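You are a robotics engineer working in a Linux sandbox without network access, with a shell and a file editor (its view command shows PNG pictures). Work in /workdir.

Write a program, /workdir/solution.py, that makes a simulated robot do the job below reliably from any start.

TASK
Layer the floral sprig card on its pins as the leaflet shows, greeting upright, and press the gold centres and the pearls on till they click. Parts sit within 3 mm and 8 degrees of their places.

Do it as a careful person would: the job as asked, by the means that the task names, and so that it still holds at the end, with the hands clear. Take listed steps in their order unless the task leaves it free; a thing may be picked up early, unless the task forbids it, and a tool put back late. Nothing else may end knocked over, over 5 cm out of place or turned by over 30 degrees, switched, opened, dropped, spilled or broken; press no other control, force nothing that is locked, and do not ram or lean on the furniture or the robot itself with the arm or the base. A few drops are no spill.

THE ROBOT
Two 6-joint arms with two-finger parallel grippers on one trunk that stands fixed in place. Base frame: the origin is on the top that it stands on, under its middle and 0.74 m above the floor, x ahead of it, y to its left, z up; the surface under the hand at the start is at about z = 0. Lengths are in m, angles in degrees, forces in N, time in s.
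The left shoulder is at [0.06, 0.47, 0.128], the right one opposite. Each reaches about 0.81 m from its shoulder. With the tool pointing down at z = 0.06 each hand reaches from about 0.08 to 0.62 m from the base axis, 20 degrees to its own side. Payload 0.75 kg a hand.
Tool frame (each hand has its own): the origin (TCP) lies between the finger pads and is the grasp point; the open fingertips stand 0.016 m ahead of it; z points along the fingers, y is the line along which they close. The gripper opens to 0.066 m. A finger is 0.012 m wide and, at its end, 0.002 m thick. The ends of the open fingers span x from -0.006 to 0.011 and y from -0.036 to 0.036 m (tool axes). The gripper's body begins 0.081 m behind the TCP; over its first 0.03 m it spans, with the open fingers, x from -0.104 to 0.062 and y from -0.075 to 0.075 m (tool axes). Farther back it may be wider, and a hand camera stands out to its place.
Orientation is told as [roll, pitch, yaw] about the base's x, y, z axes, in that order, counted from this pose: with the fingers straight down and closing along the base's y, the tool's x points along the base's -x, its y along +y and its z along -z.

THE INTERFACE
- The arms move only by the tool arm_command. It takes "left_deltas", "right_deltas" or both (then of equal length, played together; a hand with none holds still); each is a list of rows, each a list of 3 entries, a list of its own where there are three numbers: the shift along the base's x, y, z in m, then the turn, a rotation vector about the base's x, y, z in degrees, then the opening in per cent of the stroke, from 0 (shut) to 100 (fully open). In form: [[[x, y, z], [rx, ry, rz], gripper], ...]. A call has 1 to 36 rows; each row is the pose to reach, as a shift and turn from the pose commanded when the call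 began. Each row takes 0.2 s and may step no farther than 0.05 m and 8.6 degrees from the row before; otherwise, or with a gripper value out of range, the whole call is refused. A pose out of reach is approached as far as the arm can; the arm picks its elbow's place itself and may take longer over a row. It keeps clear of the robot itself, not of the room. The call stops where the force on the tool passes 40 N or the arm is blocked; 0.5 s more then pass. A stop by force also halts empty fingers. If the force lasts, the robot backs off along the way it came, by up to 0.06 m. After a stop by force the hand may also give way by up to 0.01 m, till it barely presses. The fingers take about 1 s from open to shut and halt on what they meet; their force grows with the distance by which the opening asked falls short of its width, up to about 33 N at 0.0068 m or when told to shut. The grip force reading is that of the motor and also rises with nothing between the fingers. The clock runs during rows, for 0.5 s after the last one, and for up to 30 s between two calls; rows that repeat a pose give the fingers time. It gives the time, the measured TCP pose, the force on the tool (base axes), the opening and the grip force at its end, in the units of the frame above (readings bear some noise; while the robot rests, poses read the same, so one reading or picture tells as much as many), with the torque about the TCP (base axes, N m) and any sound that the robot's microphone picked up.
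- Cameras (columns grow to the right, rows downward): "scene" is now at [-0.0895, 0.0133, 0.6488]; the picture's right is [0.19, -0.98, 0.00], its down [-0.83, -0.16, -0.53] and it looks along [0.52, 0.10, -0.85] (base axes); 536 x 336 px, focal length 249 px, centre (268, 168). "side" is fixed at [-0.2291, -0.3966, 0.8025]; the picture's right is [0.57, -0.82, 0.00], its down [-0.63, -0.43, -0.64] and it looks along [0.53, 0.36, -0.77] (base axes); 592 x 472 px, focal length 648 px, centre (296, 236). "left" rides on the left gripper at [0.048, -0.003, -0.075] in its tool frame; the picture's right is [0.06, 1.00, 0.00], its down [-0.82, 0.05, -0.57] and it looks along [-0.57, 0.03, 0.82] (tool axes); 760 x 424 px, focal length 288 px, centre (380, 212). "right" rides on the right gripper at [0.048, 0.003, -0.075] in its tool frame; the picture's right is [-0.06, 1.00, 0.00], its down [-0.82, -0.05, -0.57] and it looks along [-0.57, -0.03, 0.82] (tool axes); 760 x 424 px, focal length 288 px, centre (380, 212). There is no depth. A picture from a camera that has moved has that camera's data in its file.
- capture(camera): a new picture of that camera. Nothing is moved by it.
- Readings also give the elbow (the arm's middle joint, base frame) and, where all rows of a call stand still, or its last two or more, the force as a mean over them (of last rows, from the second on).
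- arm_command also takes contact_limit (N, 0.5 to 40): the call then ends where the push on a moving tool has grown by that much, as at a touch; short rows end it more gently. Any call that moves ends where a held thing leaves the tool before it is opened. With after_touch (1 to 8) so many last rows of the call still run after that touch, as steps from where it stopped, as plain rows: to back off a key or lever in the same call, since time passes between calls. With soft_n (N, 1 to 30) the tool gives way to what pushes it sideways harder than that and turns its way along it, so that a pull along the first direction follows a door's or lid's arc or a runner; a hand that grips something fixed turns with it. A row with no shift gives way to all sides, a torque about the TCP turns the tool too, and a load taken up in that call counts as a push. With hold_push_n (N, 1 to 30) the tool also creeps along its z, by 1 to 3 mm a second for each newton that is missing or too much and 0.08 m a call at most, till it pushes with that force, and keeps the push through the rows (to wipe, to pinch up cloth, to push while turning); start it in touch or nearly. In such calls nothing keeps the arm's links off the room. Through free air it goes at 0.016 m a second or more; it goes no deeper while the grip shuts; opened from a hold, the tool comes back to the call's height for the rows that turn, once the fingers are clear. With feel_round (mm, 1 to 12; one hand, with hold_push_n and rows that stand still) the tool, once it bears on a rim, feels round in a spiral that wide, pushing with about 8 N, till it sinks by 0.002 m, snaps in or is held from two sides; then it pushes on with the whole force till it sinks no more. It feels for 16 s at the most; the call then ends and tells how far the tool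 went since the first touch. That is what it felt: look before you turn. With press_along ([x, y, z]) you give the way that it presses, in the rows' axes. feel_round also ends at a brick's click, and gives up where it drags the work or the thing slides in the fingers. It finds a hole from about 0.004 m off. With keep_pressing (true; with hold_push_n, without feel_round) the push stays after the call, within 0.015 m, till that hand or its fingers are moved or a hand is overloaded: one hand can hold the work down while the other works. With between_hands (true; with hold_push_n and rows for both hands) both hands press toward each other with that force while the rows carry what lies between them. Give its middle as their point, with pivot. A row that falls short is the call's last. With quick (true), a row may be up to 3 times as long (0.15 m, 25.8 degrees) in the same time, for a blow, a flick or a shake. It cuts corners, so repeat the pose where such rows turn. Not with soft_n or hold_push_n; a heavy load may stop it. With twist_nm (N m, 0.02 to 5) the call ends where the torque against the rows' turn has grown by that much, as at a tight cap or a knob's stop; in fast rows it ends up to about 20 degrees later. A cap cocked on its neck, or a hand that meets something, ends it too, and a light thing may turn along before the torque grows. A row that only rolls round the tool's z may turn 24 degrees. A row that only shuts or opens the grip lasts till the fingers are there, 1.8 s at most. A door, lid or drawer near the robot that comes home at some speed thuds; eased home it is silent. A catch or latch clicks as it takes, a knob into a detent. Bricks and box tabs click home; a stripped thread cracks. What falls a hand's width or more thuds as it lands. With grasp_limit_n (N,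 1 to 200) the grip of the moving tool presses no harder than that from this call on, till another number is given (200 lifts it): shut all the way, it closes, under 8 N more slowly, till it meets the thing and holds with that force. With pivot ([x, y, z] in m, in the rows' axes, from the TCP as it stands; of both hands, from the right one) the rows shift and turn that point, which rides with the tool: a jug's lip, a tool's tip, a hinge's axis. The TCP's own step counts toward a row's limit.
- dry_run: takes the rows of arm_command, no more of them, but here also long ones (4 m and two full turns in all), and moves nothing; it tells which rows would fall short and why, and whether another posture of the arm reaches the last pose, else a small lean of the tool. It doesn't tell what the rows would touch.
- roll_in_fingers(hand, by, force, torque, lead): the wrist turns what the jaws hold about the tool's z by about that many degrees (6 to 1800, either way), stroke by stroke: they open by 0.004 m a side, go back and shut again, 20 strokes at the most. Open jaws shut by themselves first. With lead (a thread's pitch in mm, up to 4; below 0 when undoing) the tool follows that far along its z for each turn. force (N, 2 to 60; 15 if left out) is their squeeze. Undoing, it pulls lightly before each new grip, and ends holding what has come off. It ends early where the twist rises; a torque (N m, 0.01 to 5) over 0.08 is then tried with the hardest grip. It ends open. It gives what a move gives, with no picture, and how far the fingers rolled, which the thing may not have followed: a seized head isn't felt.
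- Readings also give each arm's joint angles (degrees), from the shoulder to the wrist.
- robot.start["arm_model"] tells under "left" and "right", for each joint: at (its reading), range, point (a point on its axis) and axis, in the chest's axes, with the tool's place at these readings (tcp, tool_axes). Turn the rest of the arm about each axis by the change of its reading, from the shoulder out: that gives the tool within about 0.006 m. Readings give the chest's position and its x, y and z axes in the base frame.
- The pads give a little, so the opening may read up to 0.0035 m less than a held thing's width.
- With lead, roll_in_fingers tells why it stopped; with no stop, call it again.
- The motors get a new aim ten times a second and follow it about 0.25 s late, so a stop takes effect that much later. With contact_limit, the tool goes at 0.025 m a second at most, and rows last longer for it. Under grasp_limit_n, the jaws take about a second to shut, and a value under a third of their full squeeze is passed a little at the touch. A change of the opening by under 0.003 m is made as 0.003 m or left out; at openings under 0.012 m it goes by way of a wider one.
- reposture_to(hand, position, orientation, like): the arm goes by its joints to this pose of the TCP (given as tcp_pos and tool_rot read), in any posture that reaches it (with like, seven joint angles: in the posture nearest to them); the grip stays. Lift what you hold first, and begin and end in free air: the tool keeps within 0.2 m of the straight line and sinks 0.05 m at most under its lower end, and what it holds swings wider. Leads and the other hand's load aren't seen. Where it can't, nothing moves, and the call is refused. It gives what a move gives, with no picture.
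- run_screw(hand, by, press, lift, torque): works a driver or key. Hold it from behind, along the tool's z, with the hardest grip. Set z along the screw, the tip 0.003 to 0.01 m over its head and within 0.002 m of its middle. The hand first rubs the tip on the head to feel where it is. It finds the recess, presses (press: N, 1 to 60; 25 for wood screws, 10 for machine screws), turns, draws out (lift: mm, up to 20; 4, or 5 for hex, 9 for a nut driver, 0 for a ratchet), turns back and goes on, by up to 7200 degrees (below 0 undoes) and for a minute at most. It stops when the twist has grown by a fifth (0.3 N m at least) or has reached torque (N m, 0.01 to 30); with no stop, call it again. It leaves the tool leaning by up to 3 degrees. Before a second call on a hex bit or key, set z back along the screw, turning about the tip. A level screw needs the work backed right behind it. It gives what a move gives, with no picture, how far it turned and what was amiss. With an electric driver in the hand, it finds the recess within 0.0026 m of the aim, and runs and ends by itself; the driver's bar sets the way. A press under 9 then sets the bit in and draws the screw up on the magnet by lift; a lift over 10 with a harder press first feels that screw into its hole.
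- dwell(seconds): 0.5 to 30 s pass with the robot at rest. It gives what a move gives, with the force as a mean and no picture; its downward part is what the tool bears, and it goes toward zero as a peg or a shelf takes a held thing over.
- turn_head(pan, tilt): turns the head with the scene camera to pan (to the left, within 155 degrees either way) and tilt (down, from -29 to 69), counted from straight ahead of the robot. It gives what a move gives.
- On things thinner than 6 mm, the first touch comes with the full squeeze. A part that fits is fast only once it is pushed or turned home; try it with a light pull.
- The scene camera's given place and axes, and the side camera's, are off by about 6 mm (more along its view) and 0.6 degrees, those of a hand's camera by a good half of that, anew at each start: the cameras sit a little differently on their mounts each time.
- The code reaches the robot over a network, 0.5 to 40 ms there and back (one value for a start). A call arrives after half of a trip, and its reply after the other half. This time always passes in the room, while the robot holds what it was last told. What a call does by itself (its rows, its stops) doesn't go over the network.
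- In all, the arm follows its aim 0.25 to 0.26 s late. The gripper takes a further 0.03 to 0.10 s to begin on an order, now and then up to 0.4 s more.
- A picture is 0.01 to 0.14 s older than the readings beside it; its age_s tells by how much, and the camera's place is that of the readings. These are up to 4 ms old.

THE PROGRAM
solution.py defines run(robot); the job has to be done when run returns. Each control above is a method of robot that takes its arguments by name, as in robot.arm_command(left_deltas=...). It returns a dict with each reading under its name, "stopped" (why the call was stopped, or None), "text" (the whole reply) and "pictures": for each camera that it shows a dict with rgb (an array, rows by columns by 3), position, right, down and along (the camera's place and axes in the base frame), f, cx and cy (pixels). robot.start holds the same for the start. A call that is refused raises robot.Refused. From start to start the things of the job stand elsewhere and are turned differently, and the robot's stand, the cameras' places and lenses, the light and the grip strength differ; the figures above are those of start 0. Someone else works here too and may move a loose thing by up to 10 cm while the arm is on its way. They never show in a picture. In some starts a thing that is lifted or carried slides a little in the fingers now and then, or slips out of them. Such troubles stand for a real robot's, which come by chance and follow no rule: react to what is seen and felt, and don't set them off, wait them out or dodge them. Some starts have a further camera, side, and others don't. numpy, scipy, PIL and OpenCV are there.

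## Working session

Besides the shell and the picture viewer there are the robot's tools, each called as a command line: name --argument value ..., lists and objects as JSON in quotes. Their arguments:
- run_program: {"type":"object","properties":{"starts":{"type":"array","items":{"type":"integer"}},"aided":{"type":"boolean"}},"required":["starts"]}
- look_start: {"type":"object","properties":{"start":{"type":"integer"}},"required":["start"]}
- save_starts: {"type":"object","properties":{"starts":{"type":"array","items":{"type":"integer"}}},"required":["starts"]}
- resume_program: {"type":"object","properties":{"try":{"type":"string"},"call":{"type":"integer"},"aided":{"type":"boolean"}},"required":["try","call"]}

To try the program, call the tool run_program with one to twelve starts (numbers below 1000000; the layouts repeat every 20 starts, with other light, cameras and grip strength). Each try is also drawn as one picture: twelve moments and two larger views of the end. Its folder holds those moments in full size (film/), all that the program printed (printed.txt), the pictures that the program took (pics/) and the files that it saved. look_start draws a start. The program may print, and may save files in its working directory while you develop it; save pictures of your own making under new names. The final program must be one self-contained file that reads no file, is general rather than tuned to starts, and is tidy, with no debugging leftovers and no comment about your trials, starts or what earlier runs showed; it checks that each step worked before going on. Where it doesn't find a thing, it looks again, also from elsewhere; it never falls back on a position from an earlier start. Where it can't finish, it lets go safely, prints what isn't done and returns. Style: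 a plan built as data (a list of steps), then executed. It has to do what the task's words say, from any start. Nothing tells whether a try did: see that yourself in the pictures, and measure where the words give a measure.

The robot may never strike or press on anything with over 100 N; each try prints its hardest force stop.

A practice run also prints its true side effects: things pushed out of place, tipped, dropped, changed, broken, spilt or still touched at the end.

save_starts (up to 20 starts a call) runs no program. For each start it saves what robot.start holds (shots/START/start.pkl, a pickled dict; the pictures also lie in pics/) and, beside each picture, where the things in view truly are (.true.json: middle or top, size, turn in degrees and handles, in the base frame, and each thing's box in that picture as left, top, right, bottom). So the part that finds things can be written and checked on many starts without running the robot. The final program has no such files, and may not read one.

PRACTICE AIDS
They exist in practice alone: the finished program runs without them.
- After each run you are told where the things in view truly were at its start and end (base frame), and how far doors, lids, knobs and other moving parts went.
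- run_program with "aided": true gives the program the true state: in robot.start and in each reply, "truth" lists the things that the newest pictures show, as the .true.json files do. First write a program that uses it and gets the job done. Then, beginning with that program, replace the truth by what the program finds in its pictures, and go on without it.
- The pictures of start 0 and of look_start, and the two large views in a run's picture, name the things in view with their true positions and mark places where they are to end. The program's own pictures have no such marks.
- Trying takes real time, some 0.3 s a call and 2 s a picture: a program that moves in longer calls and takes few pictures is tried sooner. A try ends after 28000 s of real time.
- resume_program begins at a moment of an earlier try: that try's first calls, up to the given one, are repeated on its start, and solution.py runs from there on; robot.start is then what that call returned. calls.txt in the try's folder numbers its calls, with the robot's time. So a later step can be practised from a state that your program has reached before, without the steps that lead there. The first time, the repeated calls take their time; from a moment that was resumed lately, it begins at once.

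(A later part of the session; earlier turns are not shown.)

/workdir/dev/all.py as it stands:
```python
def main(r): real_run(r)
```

```bash
cd /workdir && f(){ sed -n "$2p" runs/$1/printed.txt | cut -c1-200; echo; }; f 025_start25 280,303; f 025_start25 418,436; f 025_start31 342,425
```

```text
 grasp small orange right at [144.9 134.9  21. ] yaw -54 lean 0 width 27.2
   examine pearl 2 True 62 72 moved [-0.3  0.1 -0. ] to [ 97.9 163.3   9. ] [ 0.   0.  -2.9]
  look 113 call 451 r at [145. 137.  60.] innov [-0.47  0.2   0.03] hits 244 / 277
   examine small orange True 62 65 moved [ 0.  0. -0.] to [145. 135.  21.] [ 0.   0.  -0.1]
  look 114 call 453 r at [147. 138.  30.] innov [0.06 0.14 0.25] hits 179 / 194
  settle False xy [4.  7.8 7.5 4.6 4.3] z [-4.9 -2.8 -0.8  2.2  0.2] rot [-2.2 -0.3 -0.1] F [ 7. -9.  0.]
   call 460 ['stopped in row 4 (right hand): the held thing left the tool; the commanded pose is now the measured one']
  squeezed (12, 23.73445956722316) opening 22.4 pinch 0.1
  settle True xy [0.  3.9 1.3 1.3] z [ 8.  -5.2 -3.8 -0.7] rot [-1.4 -1.1 -0.1] F [-6.  7.  2.]
  look 115 call 466 r at [138. 143.  59.] innov [ 0.43  0.04 -0.14] hits 134 / 210 grip [ 7.38 -0.71  1.67] is [142.41 137.94  56.31] [ 1.4  1.1 -0.2] 6 71
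small orange (orange pin): it does not show in the fingers
  TROUBLE truth [([146.0, 134.0, 25.0], 20.0, 0, [0.021, 0.03])]
CHECKPOINT 466 step 9 clock 589.5
  look 116 call 467 r at [138. 143.  59.] innov [0.01 0.01 0.11] hits 138 / 212 grip [ 7.13 -0.49  1.55] is [142.11 138.02  56.57] [ 1.9 -0.1  0.5] 10 74
  look 117 call 469 r at [ 75. 101.  19.] innov [0.94 0.58 0.03] hits 435 / 655 grip [ 7.13 -0.49  1.55] is [ 80.42 105.73  16.82] [ 0.3  1.8 90.3] 0 74
  settle False xy [4.2 5.9 2.5 0.6 2.3] z [-6.5 -0.3 -1.2  1.7 -2.2] rot [ 2.4 -1.6  0.5] F [-11.  11.  -3.]
  settle True xy [0.  1.1 1. ] z [ 6.   3.4 -0.3] rot [ 0.5 -0.4  0.6] F [-4.  3. -7.]
CHECKPOINT 478 step 9 clock 606.5
  look 118 call 480 r at [137. 143. 141.] innov [-0.05  0.24  0.02] hits 206 / 239
   examine small orange True 62 65 moved [-0.1  0.4 -1.2] to [145.5 134.4  19.8] [ 0.3 -0.6 19.4]
 grasp small orange right at [145.5 134.4  19.8] yaw -35 lean 0 width 27.2
   examine small orange True 61 65 moved [-0.2  0.1  0.6] to [145.3 134.5  20.4] [ 1.2  1.3 19.6]
  look 119 call 482 r at [144. 136.  60.] innov [0.29 0.12 0.07] hits 393 / 454
   examine small orange True 61 65 moved [-0.  0. -0.] to [145.3 134.5  20.4] [ 1.2  1.4 19.6]

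PLACED centre 1 [0. 0. 0.] 0.1 truth [([-44.0, 4.0, 36.0], 249.0, 0, [0.029, 0.043]), ([1.0, 20.0, 36.0], 87.0, 0, [0.029, 0.043]), ([45.0, 7.0, 47.0], -34.0, 5, [0.039, 0.054])]
centre (yellow pin): done
CHECKPOINT 654 step 14 clock 843.7
 grasp banner right at [ -0.1 157.   23. ] yaw -1 lean 12 width 18.1
  look 153 call 658 r at [  1. 152.  42.] innov [-0.76 -0.02  0.9 ] hits 310 / 439
   examine banner True 147 147 moved [ 0.5  1.1 -0. ] to [  0.4 158.   23. ] [-0. -0.  0.]
  look 154 call 660 r at [  5. 156.  12.] innov [-0.18  0.22  0.48] hits 315 / 351
  settle False xy [5.  3.5 2.7 3.2 4.3] z [10.9 11.4  8.7  6.2  7.1] rot [0.9 0.1 0.5] F [-10.  11.  -4.]
  squeezed (8, 13.559999999999999) opening 15.7 pinch 9.6
  settle False xy [0.  1.3 3.5 2.1 1.4 3.7] z [8.  8.  8.  7.8 8.  7.9] rot [ 0.1 -0.1  0.2] F [-1.  1. -4.]
banner: it would not come up
  TROUBLE truth [([0.0, 158.0, 25.0], 0.0, 0, [0.023, 0.028])]
CHECKPOINT 672 step 14 clock 872.4
  settle False xy [0.  1.7 1.4 3.2 1.6 1.6 1.5 3.5 1.8 1.9 1.5 1.9 1.2 3.5 5.7] z [33.6 33.4 33.  32.9 32.5 32.2 29.9 29.3 30.1 30.2 29.1 28.5 26.9 27.1 28.7] rot [ 0.1 -0.5  0.1] F [ 12. -13.   7.]
CHECKPOINT 687 step 14 clock 886.8
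 grasp banner right at [  0.4 158.1  23. ] yaw 0 lean 12 width 18.1
  look 155 call 689 r at [  4. 155.  40.] innov [0.01 0.02 0.1 ] hits 298 / 575
   examine banner True 109 146 moved [  3.5 -10.7  -0. ] to [  3.8 147.5  23. ] [-0.  -0.  -1.8]
  look 156 call 691 r at [  5. 146.  25.] innov [ 0.05 -0.4  -0.29] hits 322 / 393

PLACED small yellow [ 0.4 -0.1  0.1] -0.3 truth [([47.0, 7.0, 29.0], 0.0, 0, [0.025, 0.034])]
small yellow (yellow pin): done
CHECKPOINT 512 step 11 clock 619.7
 grasp centre 2 left at [-132.5  174.3    9. ] yaw 177 lean 6 width 13.0
   examine centre 2 False 0 0 moved [0. 0. 0.] to [-132.5  174.3    9. ] [ 0.  -0.  -2.9]
   examine pearl 1 True 52 74 moved [-1.4  0.2 -0. ] to [-65.4 163.3   9. ] [ 0.  -0.  -2.9]
  look 136 call 516 l at [-136.  176.   49.] innov [-1.97  0.47  0.27] hits 176 / 226
   examine centre 2 False 0 0 moved [0. 0. 0.] to [-132.5  174.3    9. ] [ 0.  -0.  -2.9]
centre (pink pin): it is not where it was
  TROUBLE truth [([105.0, 167.0, 16.0], 65.0, 0, [0.009, 0.023]), ([-75.0, 132.0, 16.0], 124.0, 0, [0.009, 0.023]), ([0.0, 102.0, 16.0], 0.0, 0, [0.009, 0.023])]
CHECKPOINT 516 step 11 clock 632.6
CHECKPOINT 516 step 11 clock 632.6
  look 137 call 518 l at [-135.  136.  129.] innov [-0.89  0.55  0.07] hits 230 / 246
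   examine centre 2 True 74 74 moved [ 3.2  1.9 -6.5] to [-73.3 133.9   2.5] [ 3.2 -4.2 -3. ]
 grasp centre 2 left at [-73.3 133.9   2.5] yaw -143 lean 6 width 13.0
   examine banner True 136 176 moved [-0.4  1.1 -0. ] to [ -1.2 158.3  23. ] [-0.  0. -0.]
   examine centre 2 True 74 74 moved [-1.  -0.2  1.2] to [-74.3 133.7   3.7] [ 0.3 -0.2 -2.9]
  look 138 call 520 l at [-74. 133.  43.] innov [-0.13  0.39 -0.3 ] hits 517 / 674
   examine centre 2 True 74 74 moved [-0.  -0.   0.1] to [-74.4 133.7   3.8] [ 0.3 -0.1 -2.9]
  look 139 call 522 l at [-75. 135.  15.] innov [-0.52 -0.02  0.3 ] hits 322 / 370
  settle True xy [1.7 0.6] z [-4.6  0.7] rot [ 0.6 -0.9 -0.4] F [-9. -7.  1.]
  squeezed (30, 6.0) opening 12.2 pinch 18.3
  settle True xy [0.  0.4 1.3] z [8.  6.8 2.4] rot [-0.1  0.1 -0. ] F [ 4.  4. -5.]
  look 140 call 529 l at [-75. 134.  36.] innov [-0.04 -0.22  0.01] hits 266 / 324 grip [-0.24  0.25  5.6 ] is [-75.32 134.2   30.49] [-1.8  3.1 -3.1] 37 37
  look 141 call 531 l at [-45.   4.  47.] innov [-1.05 -0.01 -0.14] hits 476 / 585 grip [-0.23  0.23  5.54] is [-44.62   3.76  41.91] [ -0.5  -0.  -79.8] 34 37
  settle True xy [2.6 0.8 0.4] z [-3.9 -0.8 -0.7] rot [-0.1 -0.6 -0.3] F [-4. -1. -2.]
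  look 142 call 534 l at [-42.   5.  44.] innov [-0.09 -0.01 -0.16] hits 459 / 582 grip [-0.37  0.3   5.55] is [-42.1    5.28  38.52] [  0.2   0.3 -79.7] 36 37
  settle True xy [0.4] z [-0.5] rot [-0.2 -0.2 -0.3] F [-4. -1. -2.]
  push 3 [-43.96   4.48  30.21] [-0.1  0.3 -0. ] [-6.33 -1.36  2.9 ] False
  push 6 [-43.96   4.48  30.21] [-0.1  0.3 -0. ] [-1.61 -0.46  7.9 ] False
  push 10 [-44.05   4.74  30.06] [ 0.   0.4 -0.1] [ 2.93  1.14 11.9 ] False
  push 14 [-46.71   6.84  25.66] [-0.1  0.9  0.2] [ 4.65  2.3  12.7 ] False
  push 18 [-48.45   7.79  23.94] [-0.   1.3  0.2] [-5.41 -0.28 14.1 ] False
  push 22 [-48.6    8.34  23.38] [0.1 1.2 0.2] [ 1.05  2.08 17.8 ] False
  push 0 [-48.53   8.51  23.75] [-0.1  0.1  0.1] [1.73 1.46 0.1 ] False
  settle True xy [0.  0.5 0.8] z [ 6.   2.9 -1.2] rot [-0.3  0.8  0. ] F [12.  4. -4.]
  look 143 call 551 r at [-39.   5.  62.] innov [0.2  0.21 0.01] hits 670 / 862
   examine centre 2 False 0 0 moved [0. 0. 0.] to [-43.    5.   29.3] [  0.   0. -80.]
centre (pink pin): it is not on its pin
  TROUBLE truth [([105.0, 167.0, 16.0], 65.0, 0, [0.009, 0.023]), ([-68.0, 32.0, 22.0], 40.0, 90, [0.014, 0.03]), ([0.0, 102.0, 16.0], 0.0, 0, [0.009, 0.023])]
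CHECKPOINT 551 step 11 clock 691.0
CHECKPOINT 551 step 11 clock 691.0
  look 144 call 556 l at [-42.   5. 131.] innov [ 0.33 -0.4   0.83] hits 803 / 1008
   examine centre 2 True 60 72 moved [-1.5  0.9  5.3] to [-70.5  32.9  14.3] [ 0.9 12.7 -5.6]
 grasp centre 2 right at [-70.5  32.9  14.3] yaw -26 lean 6 width 13.0
   examine centre 2 True 73 76 moved [-0.2 -0.1  0.4] to [-70.6  32.8  14.6] [-14.2   1.9  -7.6]
  look 145 call 561 r at [-67.  31.  52.] innov [-0.23  0.56  0.05] hits 438 / 497
   examine centre 2 True 72 76 moved [-0.3 -0.1 -1.5] to [-70.9  32.6  13.1] [-18.5  -3.1  -7.5]
centre (pink pin): the right arm cannot reach [-70.  33.  31.]
  TROUBLE truth [([105.0, 167.0, 16.0], 65.0, 0, [0.009, 0.023]), ([-68.0, 32.0, 22.0], 40.0, 90, [0.014, 0.03]), ([0.0, 102.0, 16.0], 0.0, 0, [0.009, 0.023])]
CHECKPOINT 561 step 11 clock 720.8
CHECKPOINT 561 step 11 clock 720.8
 grasp centre 2 right at [-70.9  32.6  13.1] yaw -31 lean 18 width 13.0
  look 146 call 563 r at [-66.  32.  46.] innov [ 0.64 -0.3   0.16] hits 409 / 461
   examine centre 2 True 66 78 moved [-0.2 -0.7 -0. ] to [-71.6  31.5  13.6] [-27.7  -2.9  -7.2]
  look 147 call 565 r at [-71.  37.  27.] innov [-0.03 -0.55 -0.38] hits 269 / 357
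  settle False xy [3.6 2.4 1.9 0.8 1. ] z [-7.2 -3.8 -3.8 -3.5 -3.4] rot [ 1.2 -0.2  0.6] F [ 3.  0. 10.]
  squeezed (30, 6.0) opening 11.5 pinch 17.7
  settle False xy [0.  0.5 1.1 0.4 1.  1.2] z [8.  8.  7.9 7.7 7.6 5.8] rot [-0.3  0.2 -0.4] F [-9.  4. -6.]
centre (pink pin): it would not come up
  TROUBLE truth [([105.0, 167.0, 16.0], 65.0, 0, [0.009, 0.023]), ([-69.0, 32.0, 22.0], 41.0, 90, [0.014, 0.03]), ([0.0, 102.0, 16.0], 0.0, 0, [0.009, 0.023])]
CHECKPOINT 576 step 11 clock 740.9
CHECKPOINT 578 step 11 clock 743.8
 grasp centre 2 right at [-72.1  31.   14.9] yaw -48 lean 6 width 13.0
   examine centre 2 True 62 76 moved [ 4.2 -3.1 -0.2] to [-67.9  27.9  14.7] [-16.5 -10.6  -8.3]
  look 148 call 580 r at [-71.  32.  48.] innov [-0.06  0.37 -0.89] hits 439 / 505
   examine centre 2 True 64 78 moved [ 0.2 -0.6 -1.6] to [-67.7  27.3  13.1] [-21.6 -21.   -6.9]
centre (pink pin): the right arm cannot reach [-70.  31.  37.]
  TROUBLE truth [([105.0, 167.0, 16.0], 65.0, 0, [0.009, 0.023]), ([-67.0, 29.0, 22.0], 57.0, 90, [0.014, 0.03]), ([0.0, 102.0, 16.0], 0.0, 0, [0.009, 0.023])]
CHECKPOINT 580 step 11 clock 748.4
CHECKPOINT 580 step 11 clock 748.4
 grasp centre 2 left at [-67.7  27.3  13.1] yaw 168 lean 6 width 13.0
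  look 149 call 584 l at [-68.  30.  53.] innov [-0.49  0.77 -0.36] hits 720 / 1111
   examine centre 2 True 77 78 moved [ 0.4  1.1 -2.8] to [-67.1  29.4  13.7] [ 5.6 13.2 -7.1]
  look 150 call 586 l at [-67.  32.  24.] innov [-0.47  0.58 -1.04] hits 412 / 725
  settle False xy [2.6 2.2 1.5 1.5 1.8] z [-4.3 -3.9 -2.4 -1.2 -1. ] rot [-0.3 -0.3  0.3] F [-5. -1. 10.]
  squeezed (30, 6.0) opening 12.2 pinch 17.2
  settle True xy [0.  0.7 0.5 1.3 0.7] z [8.  7.2 5.8 4.  0.6] rot [-0.4  0.6  0. ] F [ 8.  3. -5.]
  look 151 call 598 l at [-64.  30.  47.] innov [-0.37  0.26 -0.25] hits 409 / 663 grip [1.92 0.22 5.16] is [-66.65  31.21  42.47] [ 5.9  6.3 -7.8] 19 42
  look 152 call 600 l at [-39.   3.  46.] innov [-0.59  0.27  0.02] hits 310 / 599 grip [2.94 0.24 2.66] is [-41.78   3.94  43.76] [  0.9  -5.8 -18.5] 25 44
  look 153 call 602 l at [-35. 109.  20.] innov [-0.48  0.61  0.98] hits 213 / 448 grip [3.73 0.25 0.73] is [-39.03 109.78  19.7 ] [-0.8 -4.7 -4.7] 29 53
  settle False xy [1.1 3.1 1.3 1.6 1.8] z [-9.5 -6.1 -1.9 -1.4 -1.4] rot [ 0.2  2.5 -1.1] F [-4. -3.  1.]
  settle True xy [0.  1.4 0.5] z [ 6.   4.4 -0.4] rot [-0.1  0.4 -0.1] F [ 7.  3. -5.]
centre (pink pin): it slid in the fingers
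```

```bash
cd /workdir && f(){ sed -n "$2p" runs/$1/printed.txt | cut -c1-200; echo; }; f 025_start33 340,440
```

```text
  push 6 [45.19  7.9  29.84] [0.  0.3 0. ] [4.69 1.83 4.9 ] False
  push 10 [45.16  7.84 29.56] [-0.1  0.4 -0. ] [8.18 2.85 9.9 ] False
  push 14 [43.89  7.92 28.21] [-0.1  0.8 -0.1] [ 6.89  1.85 12.4 ] False
  push 18 [43.85  7.82 27.92] [-0.1  0.9 -0.1] [12.38  3.68 16.  ] False
  push 22 [43.16  7.62 26.95] [-0.1  1.1 -0.1] [13.97  4.19 18.  ] False
  push 0 [43.31  8.07 27.93] [ 0.1 -0.1  0. ] [-2.1  -0.21 -2.7 ] False
  settle True xy [0.  1.2] z [6.  2.4] rot [ 0.1  0.4 -0.1] F [13.  4. -3.]
  look 122 call 507 r at [50.  8. 65.] innov [0.61 0.5  0.03] hits 1160 / 1409
   examine centre 3 True 67 74 moved [ 0.3 -0.   1.2] to [46.1  7.8 31.3] [ -1.6   2.2 -40. ]
  settle True xy [4.5 0.1 0.3] z [-15.2   1.7   0.7] rot [ 0.5  0.9 -0.3] F [-9.  3. -4.]
  push 6 [45.73  6.97 36.15] [-0.1 -0.3  0.1] [-5.61  2.06 11.7 ] False
  push 14 [45.83  6.11 35.74] [-0.2 -0.1  0.1] [-5.31  1.46 19.9 ] False
  push 22 [46.37  5.86 34.36] [-0.3 -0.2  0.1] [-10.82   3.63  28.3 ] False
  push 28 [46.61  6.06 34.27] [-0.3 -0.3  0.2] [-7.42  2.35 32.6 ] False
   call 516 ['heard: snap', 'stopped in row 5 (right hand): the force on the tool passed its limit at 40 N (the readings are from after the stop); the commanded pose is now the measured one']
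  push 34 [46.61  6.35 34.66] [-0.1 -0.3  0.3] [ 0.4 -0.2  1.6] True
  push 0 [46.47  6.15 35.25] [ 0.   0.1 -0. ] [-7.61  1.05 -3.4 ] True
  settle True xy [0.  1.1] z [ 6.  -2.1] rot [-0.4 -0.9 -0. ] F [-7.  2. -5.]
PLACED centre 3 [ 0.1 -0.2  2. ] 0.1 truth [([45.0, 7.0, 37.0], -26.0, 0, [0.03, 0.044]), ([-44.0, 4.0, 36.0], 165.0, 0, [0.029, 0.043]), ([1.0, 20.0, 36.0], -1.0, 0, [0.029, 0.043])]
centre (yellow pin): done
CHECKPOINT 521 step 14 clock 662.8
 grasp banner right at [ -0.2 158.5  23. ] yaw 0 lean 0 width 18.1
  look 123 call 523 r at [  0. 160.  61.] innov [-0.26  0.09  0.41] hits 590 / 758
   examine banner True 131 160 moved [-0.1 -0.   0. ] to [ -0.4 158.4  23. ] [ 0.   0.  -0.1]
  look 124 call 525 r at [ -1. 159.  29.] innov [-0.22 -0.08  0.01] hits 311 / 382
  settle False xy [0.5 2.8 1.1 1.1 1.1] z [-6.3 -0.1  1.4 -1.7  1.7] rot [ 0.1 -0.1  0.2] F [ 9. -6. -0.]
  squeezed (8, 13.559999999999999) opening 17.4 pinch 6.5
  settle True xy [0.  0.5 0.4] z [8.  3.8 0.1] rot [-0.  -0.3 -0. ] F [-16.  11.  -3.]
  look 125 call 536 r at [  2. 156.  47.] innov [-0.2   0.16  0.01] hits 526 / 618 grip [-1.45 -0.05 -2.08] is [  0.74 156.39  49.5 ] [ 0.3  0.2 -0.2] 161 167
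  look 126 call 538 r at [  1. -43.  36.] innov [-0.22 -0.09 -0.1 ] hits 670 / 794 grip [-1.52 -0.02 -2.08] is [ -0.47 -43.07  38.27] [-0.3  0.4  0.4] 156 168
  settle True xy [1.2 1.9 1.1 0.7 0.7 0.1] z [-8.3 -0.2 -0.1 -0.1 -0.2 -0.1] rot [0.2 0.5 0.1] F [-5.  1.  1.]
  look 127 call 544 r at [  1. -42.  28.] innov [0.14 0.12 0.07] hits 608 / 737 grip [-1.55 -0.02 -2.09] is [ -0.51 -41.77  30.2 ] [-0.1 -0.2 -0.2] 138 168
  settle True xy [0.1] z [-0.2] rot [0.1 0.5 0.2] F [-5.  1.  1.]
  look 128 call 546 r at [  2. -42.  23.] innov [-0.2  -0.15 -0.07] hits 580 / 702 grip [-1.49 -0.06 -2.05] is [  0.73 -42.12  24.79] [ 0.3 -0.7 -0.1] 135 168
  look 129 call 548 r at [  2. -42.  23.] innov [-0.01  0.    0.  ] hits 589 / 705 grip [-1.48 -0.   -2.13] is [  0.73 -42.18  24.77] [-0.5 -0.8 -0.1] 137 168
banner: it missed its pins
  TROUBLE truth [([1.0, -43.0, 27.0], 0.0, 1, [0.024, 0.031])]
CHECKPOINT 548 step 14 clock 694.4
  look 130 call 549 r at [  2. -42.  23.] innov [-0.    0.01 -0.02] hits 589 / 703 grip [-1.47  0.01 -2.17] is [  0.73 -42.19  24.79] [-0.7 -0.8 -0.1] 135 167
  settle True xy [0.  0.5 0.7 1.3 0.8 0.5] z [21.4 15.3 11.6  8.6  4.1  0.9] rot [-0.3 -1.2 -0. ] F [-5.  1. -6.]
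CHECKPOINT 554 step 14 clock 699.5
  look 131 call 556 r at [  1. -41.  34.] innov [-0.05  0.14  0.15] hits 667 / 781 grip [-1.43  0.03 -2.11] is [  0.01 -41.18  36.44] [-0.1  0.1  0. ] 147 167
  settle True xy [0.9 1.1 0.7 0.4] z [-6.4  2.5 -1.9 -0.1] rot [0.2 0.5 0.2] F [ 4. -1.  1.]
  look 132 call 560 r at [  1. -42.  28.] innov [-0.08  0.11  0.07] hits 625 / 738 grip [-1.53  0.04 -2.12] is [ -0.38 -41.6   30.23] [-0.2 -0.3 -0.1] 136 167
  settle True xy [0.3] z [-0.2] rot [0.3 0.7 0.1] F [ 4. -1.  1.]
  look 133 call 562 r at [  2. -42.  22.] innov [-0.11  0.11 -0.19] hits 586 / 703 grip [-1.49 -0.04 -2.12] is [  0.75 -41.99  24.5 ] [ 0.5 -0.6 -0.1] 133 169
  look 134 call 564 r at [  2. -42.  22.] innov [-0.    0.09  0.09] hits 582 / 706 grip [-1.51 -0.04 -2.12] is [  0.72 -42.01  24.28] [ 0.5 -0.6 -0.1] 131 169
  settle True xy [0.7 0.7 0.4] z [-3.4  1.4 -0.8] rot [-0.5  0.7  0.1] F [-16.   3.  -3.]
  look 135 call 567 r at [  2. -42.  20.] innov [-0.21 -0.08  0.18] hits 563 / 691 grip [-1.6  -0.07 -2.09] is [ -0.03 -41.76  21.84] [ 1.  -0.1 -0. ] 126 170
  settle True xy [0.  0.3 0.7] z [ 6.   3.5 -1.7] rot [-0.1 -0.7  0.1] F [-12.   3.  -4.]
   examine banner True 166 167 moved [ 0.   0.1 -0.1] to [  0.  -41.9  16.2] [-0.1 -0.4 -0.1]
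  look 136 call 573 r at [  2. -42.  52.] innov [ 0.09 -0.09 -0.12] hits 966 / 1136
PLACED banner [ 0.   0.1 -0.1] -0.1 truth [([0.0, -43.0, 19.0], 0.0, 0, [0.016, 0.021])]
banner: done
CHECKPOINT 573 step 15 clock 716.1
 grasp pearl 2 right at [170. 179.   9.] yaw 57 lean 0 width 12.0
  look 137 call 575 r at [169. 179.  51.] innov [0.76 2.07 1.48] hits 889 / 1409
   examine pearl 2 True 68 70 moved [ 0.1  0.2 -0. ] to [170.2 179.4   9. ] [ 0.   0.  -2.9]
  look 138 call 577 r at [171. 177.  19.] innov [ 0.35  0.46 -0.4 ] hits 483 / 906
  settle True xy [2.9 6.6 4.1 2.6 0.6] z [-4.9  0.4 -0.2 -1.7 -0.5] rot [ 0.6  0.1 -0.3] F [-9. 12. -3.]
  squeezed (30, 5.0) opening 11.0 pinch 18.6
  settle True xy [0.  2.  0.3 1.5] z [ 8.   5.9  3.6 -2.4] rot [-0.3 -0.3 -1.2] F [-7.  7. -3.]
  look 139 call 588 r at [169. 183.  50.] innov [0.02 0.33 0.35] hits 406 / 654 grip [-0.9  -0.07  9.71] is [168.39 182.2   40.26] [-19.9  11.1   0.8] 33 44
  look 140 call 590 r at [-46. -42.  44.] innov [ 0.35  0.39 -0.52] hits 626 / 698 grip [-1.3   0.03 10.48] is [-44.88 -39.34  33.96] [ 0.2  0.3 -3.6] 37 45
  look 141 call 592 r at [-42. 111.  28.] innov [ 0.03 -0.06 -0.11] hits 113 / 122 grip [-1.82  0.07 11.62] is [-41.48 113.79  16.32] [-0.5  0.1  2.5] 36 45
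  settle True xy [4.1 1.6 3.1 1.9] z [-5.8  1.5 -2.4  0.8] rot [ 1.5 -0.4 -0.3] F [ 3. -1.  2.]
  settle True xy [0.  1.5] z [6.  1.9] rot [-0.1 -0.4  0.1] F [-14.   4.  -4.]
pearl (left pin): it slid in the fingers
  TROUBLE truth [([-41.0, 112.0, 29.0], 193.0, 22, [0.02, 0.037])]
CHECKPOINT 599 step 15 clock 757.0
CHECKPOINT 599 step 15 clock 757.0
 grasp pearl 2 left at [-40. 110.   9.] yaw -160 lean 0 width 12.0
   examine pearl 2 True 59 70 moved [-0.9  1.2 -0.7] to [-40.9 111.2   8.3] [1.5 0.2 0. ]
  look 142 call 604 l at [-39. 112.  51.] innov [-0.76  0.1   0.19] hits 480 / 734
   examine pearl 2 True 63 70 moved [ 0.2  0.2 -0.5] to [-40.7 111.4   7.7] [2.4 0.2 0. ]
  look 143 call 606 l at [-40. 112.  18.] innov [-0.46 -0.16  0.21] hits 217 / 356
  settle True xy [0.8 0.7] z [-4.8  0.1] rot [0.7 0.2 0. ] F [-5. -3.  4.]
  squeezed (30, 5.0) opening 11.0 pinch 27.7
  settle True xy [0.  0.7 0.9 1. ] z [8.  6.5 4.  1.7] rot [-0.   0.1 -0.1] F [ 7.  5. -4.]
  look 144 call 614 l at [-41. 110.  40.] innov [ 0.26 -0.13 -0.  ] hits 321 / 467 grip [0.9  2.97 5.68] is [-42.42 113.06  34.88] [ 7.3 -0.3 -0.2] 17 48
  look 145 call 616 l at [-43. -43.  42.] innov [-0.77  0.63 -0.31] hits 549 / 687 grip [-0.27  2.93  6.56] is [-40.26 -42.53  34.83] [  2.3  -5.2 -98.4] 19 47
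  settle True xy [0.7 0.8 0.9 0.6] z [-4.8  0.2  0.3  0.2] rot [-0.1  0.2 -0.2] F [9. 2. 2.]
  look 146 call 620 l at [-42. -43.  36.] innov [-0.04 -0.33 -0.23] hits 522 / 670 grip [-0.45  2.99  6.5 ] is [-39.81 -42.4   29.57] [   0.4    0.1 -100.9] 19 47
  settle True xy [0.7 0.3] z [0.4 0.2] rot [-0.2 -0.1 -0.1] F [7. 2. 1.]
  look 147 call 622 l at [-43. -43.  36.] innov [-0.31  0.1  -0.09] hits 557 / 707 grip [-0.86  2.93  6.97] is [-40.89 -41.97  29.2 ] [   0.1    1.7 -100.2] 21 46
  settle True xy [0.5] z [0.8] rot [-1.6  0.   0.2] F [7. 2. 1.]
  push 3 [-41.47 -42.85  23.18] [-0.3 -0.1  0.2] [6.99 0.85 9.8 ] False
  push 6 [-41.58 -44.15  22.98] [-0.5 -0.1  0.2] [-4.1  -0.63  6.3 ] False
  push 10 [-42.06 -48.69  20.16] [-1.6 -0.1  0.6] [-1.9   0.49 10.3 ] False
  push 14 [-43.43 -52.27  16.12] [-2.4  0.3  1.1] [-2.2   0.19 11.4 ] False
  push 18 [-43.58 -52.89  15.69] [-3.   0.2  1.4] [-3.5   0.38 12.9 ] False
  push 22 [-43.85 -56.46  13.12] [-3.9  0.4  1.8] [ 3.09  2.22 17.6 ] False
  push 0 [-44.38 -57.03  13.23] [-0.1  0.1  0. ] [-4.4  -0.43 -3.1 ] False
  settle True xy [0.  1.8] z [6.  2.1] rot [ 0.1 -0.2 -0. ] F [ 3.  0. -6.]
  look 148 call 639 r at [-40. -41.  53.] innov [-0.49 -0.22  0.03] hits 743 / 909
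   examine pearl 2 False 0 0 moved [0. 0. 0.] to [-41.  -42.   21.3] [   0.    0. -100.]
pearl (left pin): it is not on its pin
  TROUBLE truth [([-40.0, -88.0, 15.0], 33.0, 83, [0.006, 0.024])]
CHECKPOINT 639 step 15 clock 825.1
CHECKPOINT 639 step 15 clock 825.1
  look 149 call 644 l at [-43. -44. 130.] innov [-0.34 -0.61 -0.6 ] hits 636 / 722
```

```bash
cd /workdir && cat dev/mv.py; cat dev/lib.py | head -40
```

```text
exec(open('/workdir/dev/lib.py').read())
looks,moves=load(sys.argv[1]); a,b=int(sys.argv[2]),int(sys.argv[3])
np.set_printoptions(formatter={'float':lambda x:f'{x:5.2f}'})
for n,side,rows,q0,o0,q,o,bias,hand,F,op in moves:
    if a<=n<=b: print(n,side[0],rows,'dord',(o-o0)/DEG,'dq',(q-q0)/DEG,'lead',(o-q)/DEG,'bias',bias/DEG,'at',*hand[:3,3].round(1),'F',*F.round().astype(int))
import sys,pickle,json,time,glob,os; sys.path.insert(0,'/workdir/dev')
exec(compile(''.join(open(f).read() for f in sorted(glob.glob('/workdir/src/[a-y]_*.py'))),'/tmp/all.py','exec')); open('/tmp/all.py','w').write(''.join(open(f).read() for f in sorted(glob.glob('/workdir/src/[a-y]_*.py'))))
from ld import sheet,load,plot
np.set_printoptions(precision=2,suppress=True,linewidth=220,legacy='1.25')
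def draw(view,things,zoom=1):
    im=view.rgb.copy(); im[view.free<.5]*=np.array([1,1,1.6]); im=cv2.resize(np.clip(im,0,255).astype(np.uint8),None,fx=zoom,fy=zoom,interpolation=cv2.INTER_CUBIC)
    for t in things:
        if t.pose is None: continue
        for p in view.project(apply(t.pose,t.shape.outline(view.eye(t.pose))[0])):
            if abs(p).max()<2000: cv2.circle(im,tuple(np.round(((p+.5)*zoom-.5)*16).astype(int)),10,(0,255,255),-1,cv2.LINE_AA,4)
    return im
```

```bash
cd /workdir && for s in 25 33; do grep -E "^  push|snap|^ grasp (c|p)|squeezed \(30" runs/025_start$s/printed.txt | cut -c1-110 | head -62 | grep -v "push 0\|push 3 "; echo; done; python3 dev/show.py 025_start33 138 139 144 145 crop=230,100,530,340 z=2.2
```

```text
 grasp centre 3 left at [-112.1  167.8    9. ] yaw -163 lean 0 width 13.0
  squeezed (30, 6.0) opening 11.8 pinch 19.9
  push 6 [-43.32   4.5   30.68] [-0.5 -0.1  0.2] [5.36 2.58 9.  ] False
  push 10 [-43.26   4.29  30.5 ] [-0.7 -0.2  0.4] [-2.52 -0.84 11.8 ] False
  push 14 [-43.55   4.37  27.35] [-0.9 -0.2  0.8] [-2.59  0.66 12.9 ] False
  push 18 [-43.5    4.19  27.2 ] [-1.6 -0.4  1. ] [-7.54 -1.83 17.  ] False
   call 570 ['heard: snap']
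  push 22 [-43.08   4.41  26.03] [-2.  -0.6  1.1] [-3.08  0.77 20.6 ] True
 grasp centre 2 left at [-49.8 102.6   9. ] yaw -143 lean 6 width 13.0
  squeezed (30, 6.0) opening 12.0 pinch 22.2
  push 6 [ 0.95 21.3  29.43] [-0.6  0.   0.3] [-8.98 -3.7   4.4 ] False
  push 10 [ 0.96 21.15 29.06] [-0.7  0.1  0.4] [-4.23 -1.51 10.4 ] False
  push 14 [ 1.53 20.74 28.26] [-1.  -0.2  0.6] [ 4.65  2.3  15.5 ] False
  push 18 [ 1.53 20.69 26.18] [-1.4 -0.3  0.7] [-2.7  -0.14 15.7 ] False
   call 610 ['heard: snap']
  push 22 [ 1.82 20.54 25.12] [-1.6 -0.5  0.9] [10.12  5.48 20.3 ] True
 grasp centre 1 left at [  0.2 102.5   9. ] yaw -146 lean 12 width 13.0
  squeezed (30, 6.0) opening 12.0 pinch 19.5
  push 6 [46.24  7.73 29.28] [-0.2  0.1  0.1] [-10.    -4.58   2.7 ] False
  push 10 [46.15  7.69 29.09] [-0.3  0.1  0.1] [4.34 1.8  9.8 ] False
  push 14 [45.23  7.82 27.2 ] [-0.4  0.4  0.1] [ 8.78  3.61 13.9 ] False
  push 18 [44.97  7.75 26.99] [-0.3  0.5  0.1] [-4.72 -0.9  14.4 ] False
   call 649 ['heard: snap']
  push 22 [44.72  7.55 25.8 ] [-0.3  0.6  0.1] [-3.54 -1.62 15.4 ] True
 grasp pearl 2 right at [ 98.3 163.7   9. ] yaw -23 lean 0 width 12.0
  squeezed (30, 5.0) opening 10.4 pinch 32.3
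  push 6 [-40.41 -42.14  22.39] [-0.3 -0.6 -0.1] [11.11 -4.25  4.  ] False
  push 10 [-40.39 -42.3   22.08] [-0.2 -0.6  0. ] [-9.89  4.82 14.  ] False
  push 14 [-40.46 -42.33  21.95] [ 0.  -0.6  0.1] [ 6.02 -3.54 14.6 ] False
   call 740 ['heard: snap']
  push 18 [-40.58 -42.08  20.95] [ 0.1 -0.5  0.1] [-1.8   0.04 17.9 ] True
 grasp pearl 1 right at [ 45.2 138.2   9. ] yaw -43 lean 0 width 12.0
  squeezed (30, 5.0) opening 10.9 pinch 20.0
  push 6 [ 41.25 -42.    21.63] [-0.  -0.1  0.1] [ 1.28 -1.03  4.1 ] False
  push 10 [ 41.28 -42.16  21.12] [ 0.1 -0.1  0.1] [-9.91  4.32 12.6 ] False
  push 14 [ 41.38 -42.26  21.12] [ 0.1 -0.1  0.2] [-4.29  0.7  14.2 ] False
  push 18 [ 41.79 -42.52  18.74] [-0.1 -0.4  0.2] [-6.06  1.94 17.8 ] False
   call 776 ['heard: snap']
  push 22 [ 41.51 -42.23  17.82] [ 0.1 -0.4  0.3] [-7.62  3.47 20.4 ] True

 grasp centre 2 right at [ 77.7 159.9   9. ] yaw -6 lean 0 width 13.0
  squeezed (30, 6.0) opening 12.2 pinch 19.7
  push 6 [-42.37   4.69  30.  ] [-0.1 -0.2 -0. ] [0.6 0.2 6.9] False
  push 10 [-42.47   4.64  29.81] [-0.2 -0.2 -0.1] [-7.62  2.65 14.3 ] False
  push 14 [-41.65   4.65  25.  ] [-0.4 -0.7 -0.1] [-1.9   0.49 12.5 ] False
   call 420 ['heard: snap']
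  push 18 [-41.88   4.7   23.79] [-0.3 -0.6 -0.1] [-9.82  3.63 18.4 ] True
 grasp centre 1 right at [ -0.1 102.6   9. ] yaw -26 lean 6 width 13.0
  squeezed (30, 6.0) opening 11.9 pinch 17.2
  push 6 [ 1.4  20.74 30.13] [-0.  -0.1 -0.1] [-2.71  2.08  4.8 ] False
  push 10 [ 1.8  21.06 27.1 ] [-0.3 -0.3 -0.2] [-3.81  1.97  8.6 ] False
  push 14 [ 2.05 20.84 25.8 ] [-0.7 -0.1 -0.5] [ 8.61 -1.04  9.2 ] False
  push 18 [ 2.01 20.72 25.51] [-1.  -0.  -0.6] [-7.22  3.45 17.6 ] False
   call 461 ['heard: snap']
  push 22 [ 1.5  20.94 24.56] [-1.   0.3 -0.5] [-4.93  3.87 21.5 ] True
 grasp centre 3 left at [-100.3  102.7    9. ] yaw -143 lean 12 width 13.0
  squeezed (30, 6.0) opening 12.2 pinch 16.8
  push 6 [45.19  7.9  29.84] [0.  0.3 0. ] [4.69 1.83 4.9 ] False
  push 10 [45.16  7.84 29.56] [-0.1  0.4 -0. ] [8.18 2.85 9.9 ] False
  push 14 [43.89  7.92 28.21] [-0.1  0.8 -0.1] [ 6.89  1.85 12.4 ] False
  push 18 [43.85  7.82 27.92] [-0.1  0.9 -0.1] [12.38  3.68 16.  ] False
  push 22 [43.16  7.62 26.95] [-0.1  1.1 -0.1] [13.97  4.19 18.  ] False
  push 6 [45.73  6.97 36.15] [-0.1 -0.3  0.1] [-5.61  2.06 11.7 ] False
  push 14 [45.83  6.11 35.74] [-0.2 -0.1  0.1] [-5.31  1.46 19.9 ] False
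  push 22 [46.37  5.86 34.36] [-0.3 -0.2  0.1] [-10.82   3.63  28.3 ] False
  push 28 [46.61  6.06 34.27] [-0.3 -0.3  0.2] [-7.42  2.35 32.6 ] False
   call 516 ['heard: snap', 'stopped in row 5 (right hand): the force on the tool passed its limit at 40 N (th
  push 34 [46.61  6.35 34.66] [-0.1 -0.3  0.3] [ 0.4 -0.2  1.6] True
 grasp pearl 2 right at [170. 179.   9.] yaw 57 lean 0 width 12.0
  squeezed (30, 5.0) opening 11.0 pinch 18.6
 grasp pearl 2 left at [-40. 110.   9.] yaw -160 lean 0 width 12.0
  squeezed (30, 5.0) opening 11.0 pinch 27.7
  push 6 [-41.58 -44.15  22.98] [-0.5 -0.1  0.2] [-4.1  -0.63  6.3 ] False
  push 10 [-42.06 -48.69  20.16] [-1.6 -0.1  0.6] [-1.9   0.49 10.3 ] False
  push 14 [-43.43 -52.27  16.12] [-2.4  0.3  1.1] [-2.2   0.19 11.4 ] False
  push 18 [-43.58 -52.89  15.69] [-3.   0.2  1.4] [-3.5   0.38 12.9 ] False
  push 22 [-43.85 -56.46  13.12] [-3.9  0.4  1.8] [ 3.09  2.22 17.6 ] False
 grasp pearl 2 right at [-40.6 -90.1   6.3] yaw -3 lean 0 width 12.0
  squeezed (30, 5.0) opening 11.3 pinch 20.2
  push 6 [-33.81 -40.84  16.75] [ 0.3 -1.8  0.1] [-2.9   0.58  3.9 ] False
  push 10 [-33.2  -40.95  15.06] [ 0.8 -2.   0.5] [ 8.31 -2.04  5.1 ] False
  push 14 [-32.93 -41.06  14.86] [ 1.  -2.2  0.8] [-4.39 -0.83 13.9 ] False
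  push 18 [-32.81 -41.08  14.76] [ 1.2 -2.2  1.1] [ 6.82 -3.45 14.5 ] False
  push 22 [-32.66 -41.1   14.56] [ 1.7 -2.4  1.5] [-7.3  -0.25 22.7 ] False
 grasp pearl 2 right at [-82.3 -65.8   9.3] yaw 77 lean 0 width 12.0
 grasp pearl 2 right at [-81.3 -66.3   7.3] yaw 77 lean 6 width 12.0
 grasp pearl 2 left at [-82.3  64.9   8.3] yaw -83 lean 0 width 12.0
 grasp pearl 2 left at [-80.6 -63.3   8. ] yaw 55 lean 6 width 12.0
 grasp pearl 2 left at [-81.4 -63.    8.5] yaw 57 lean 6 width 12.0
```

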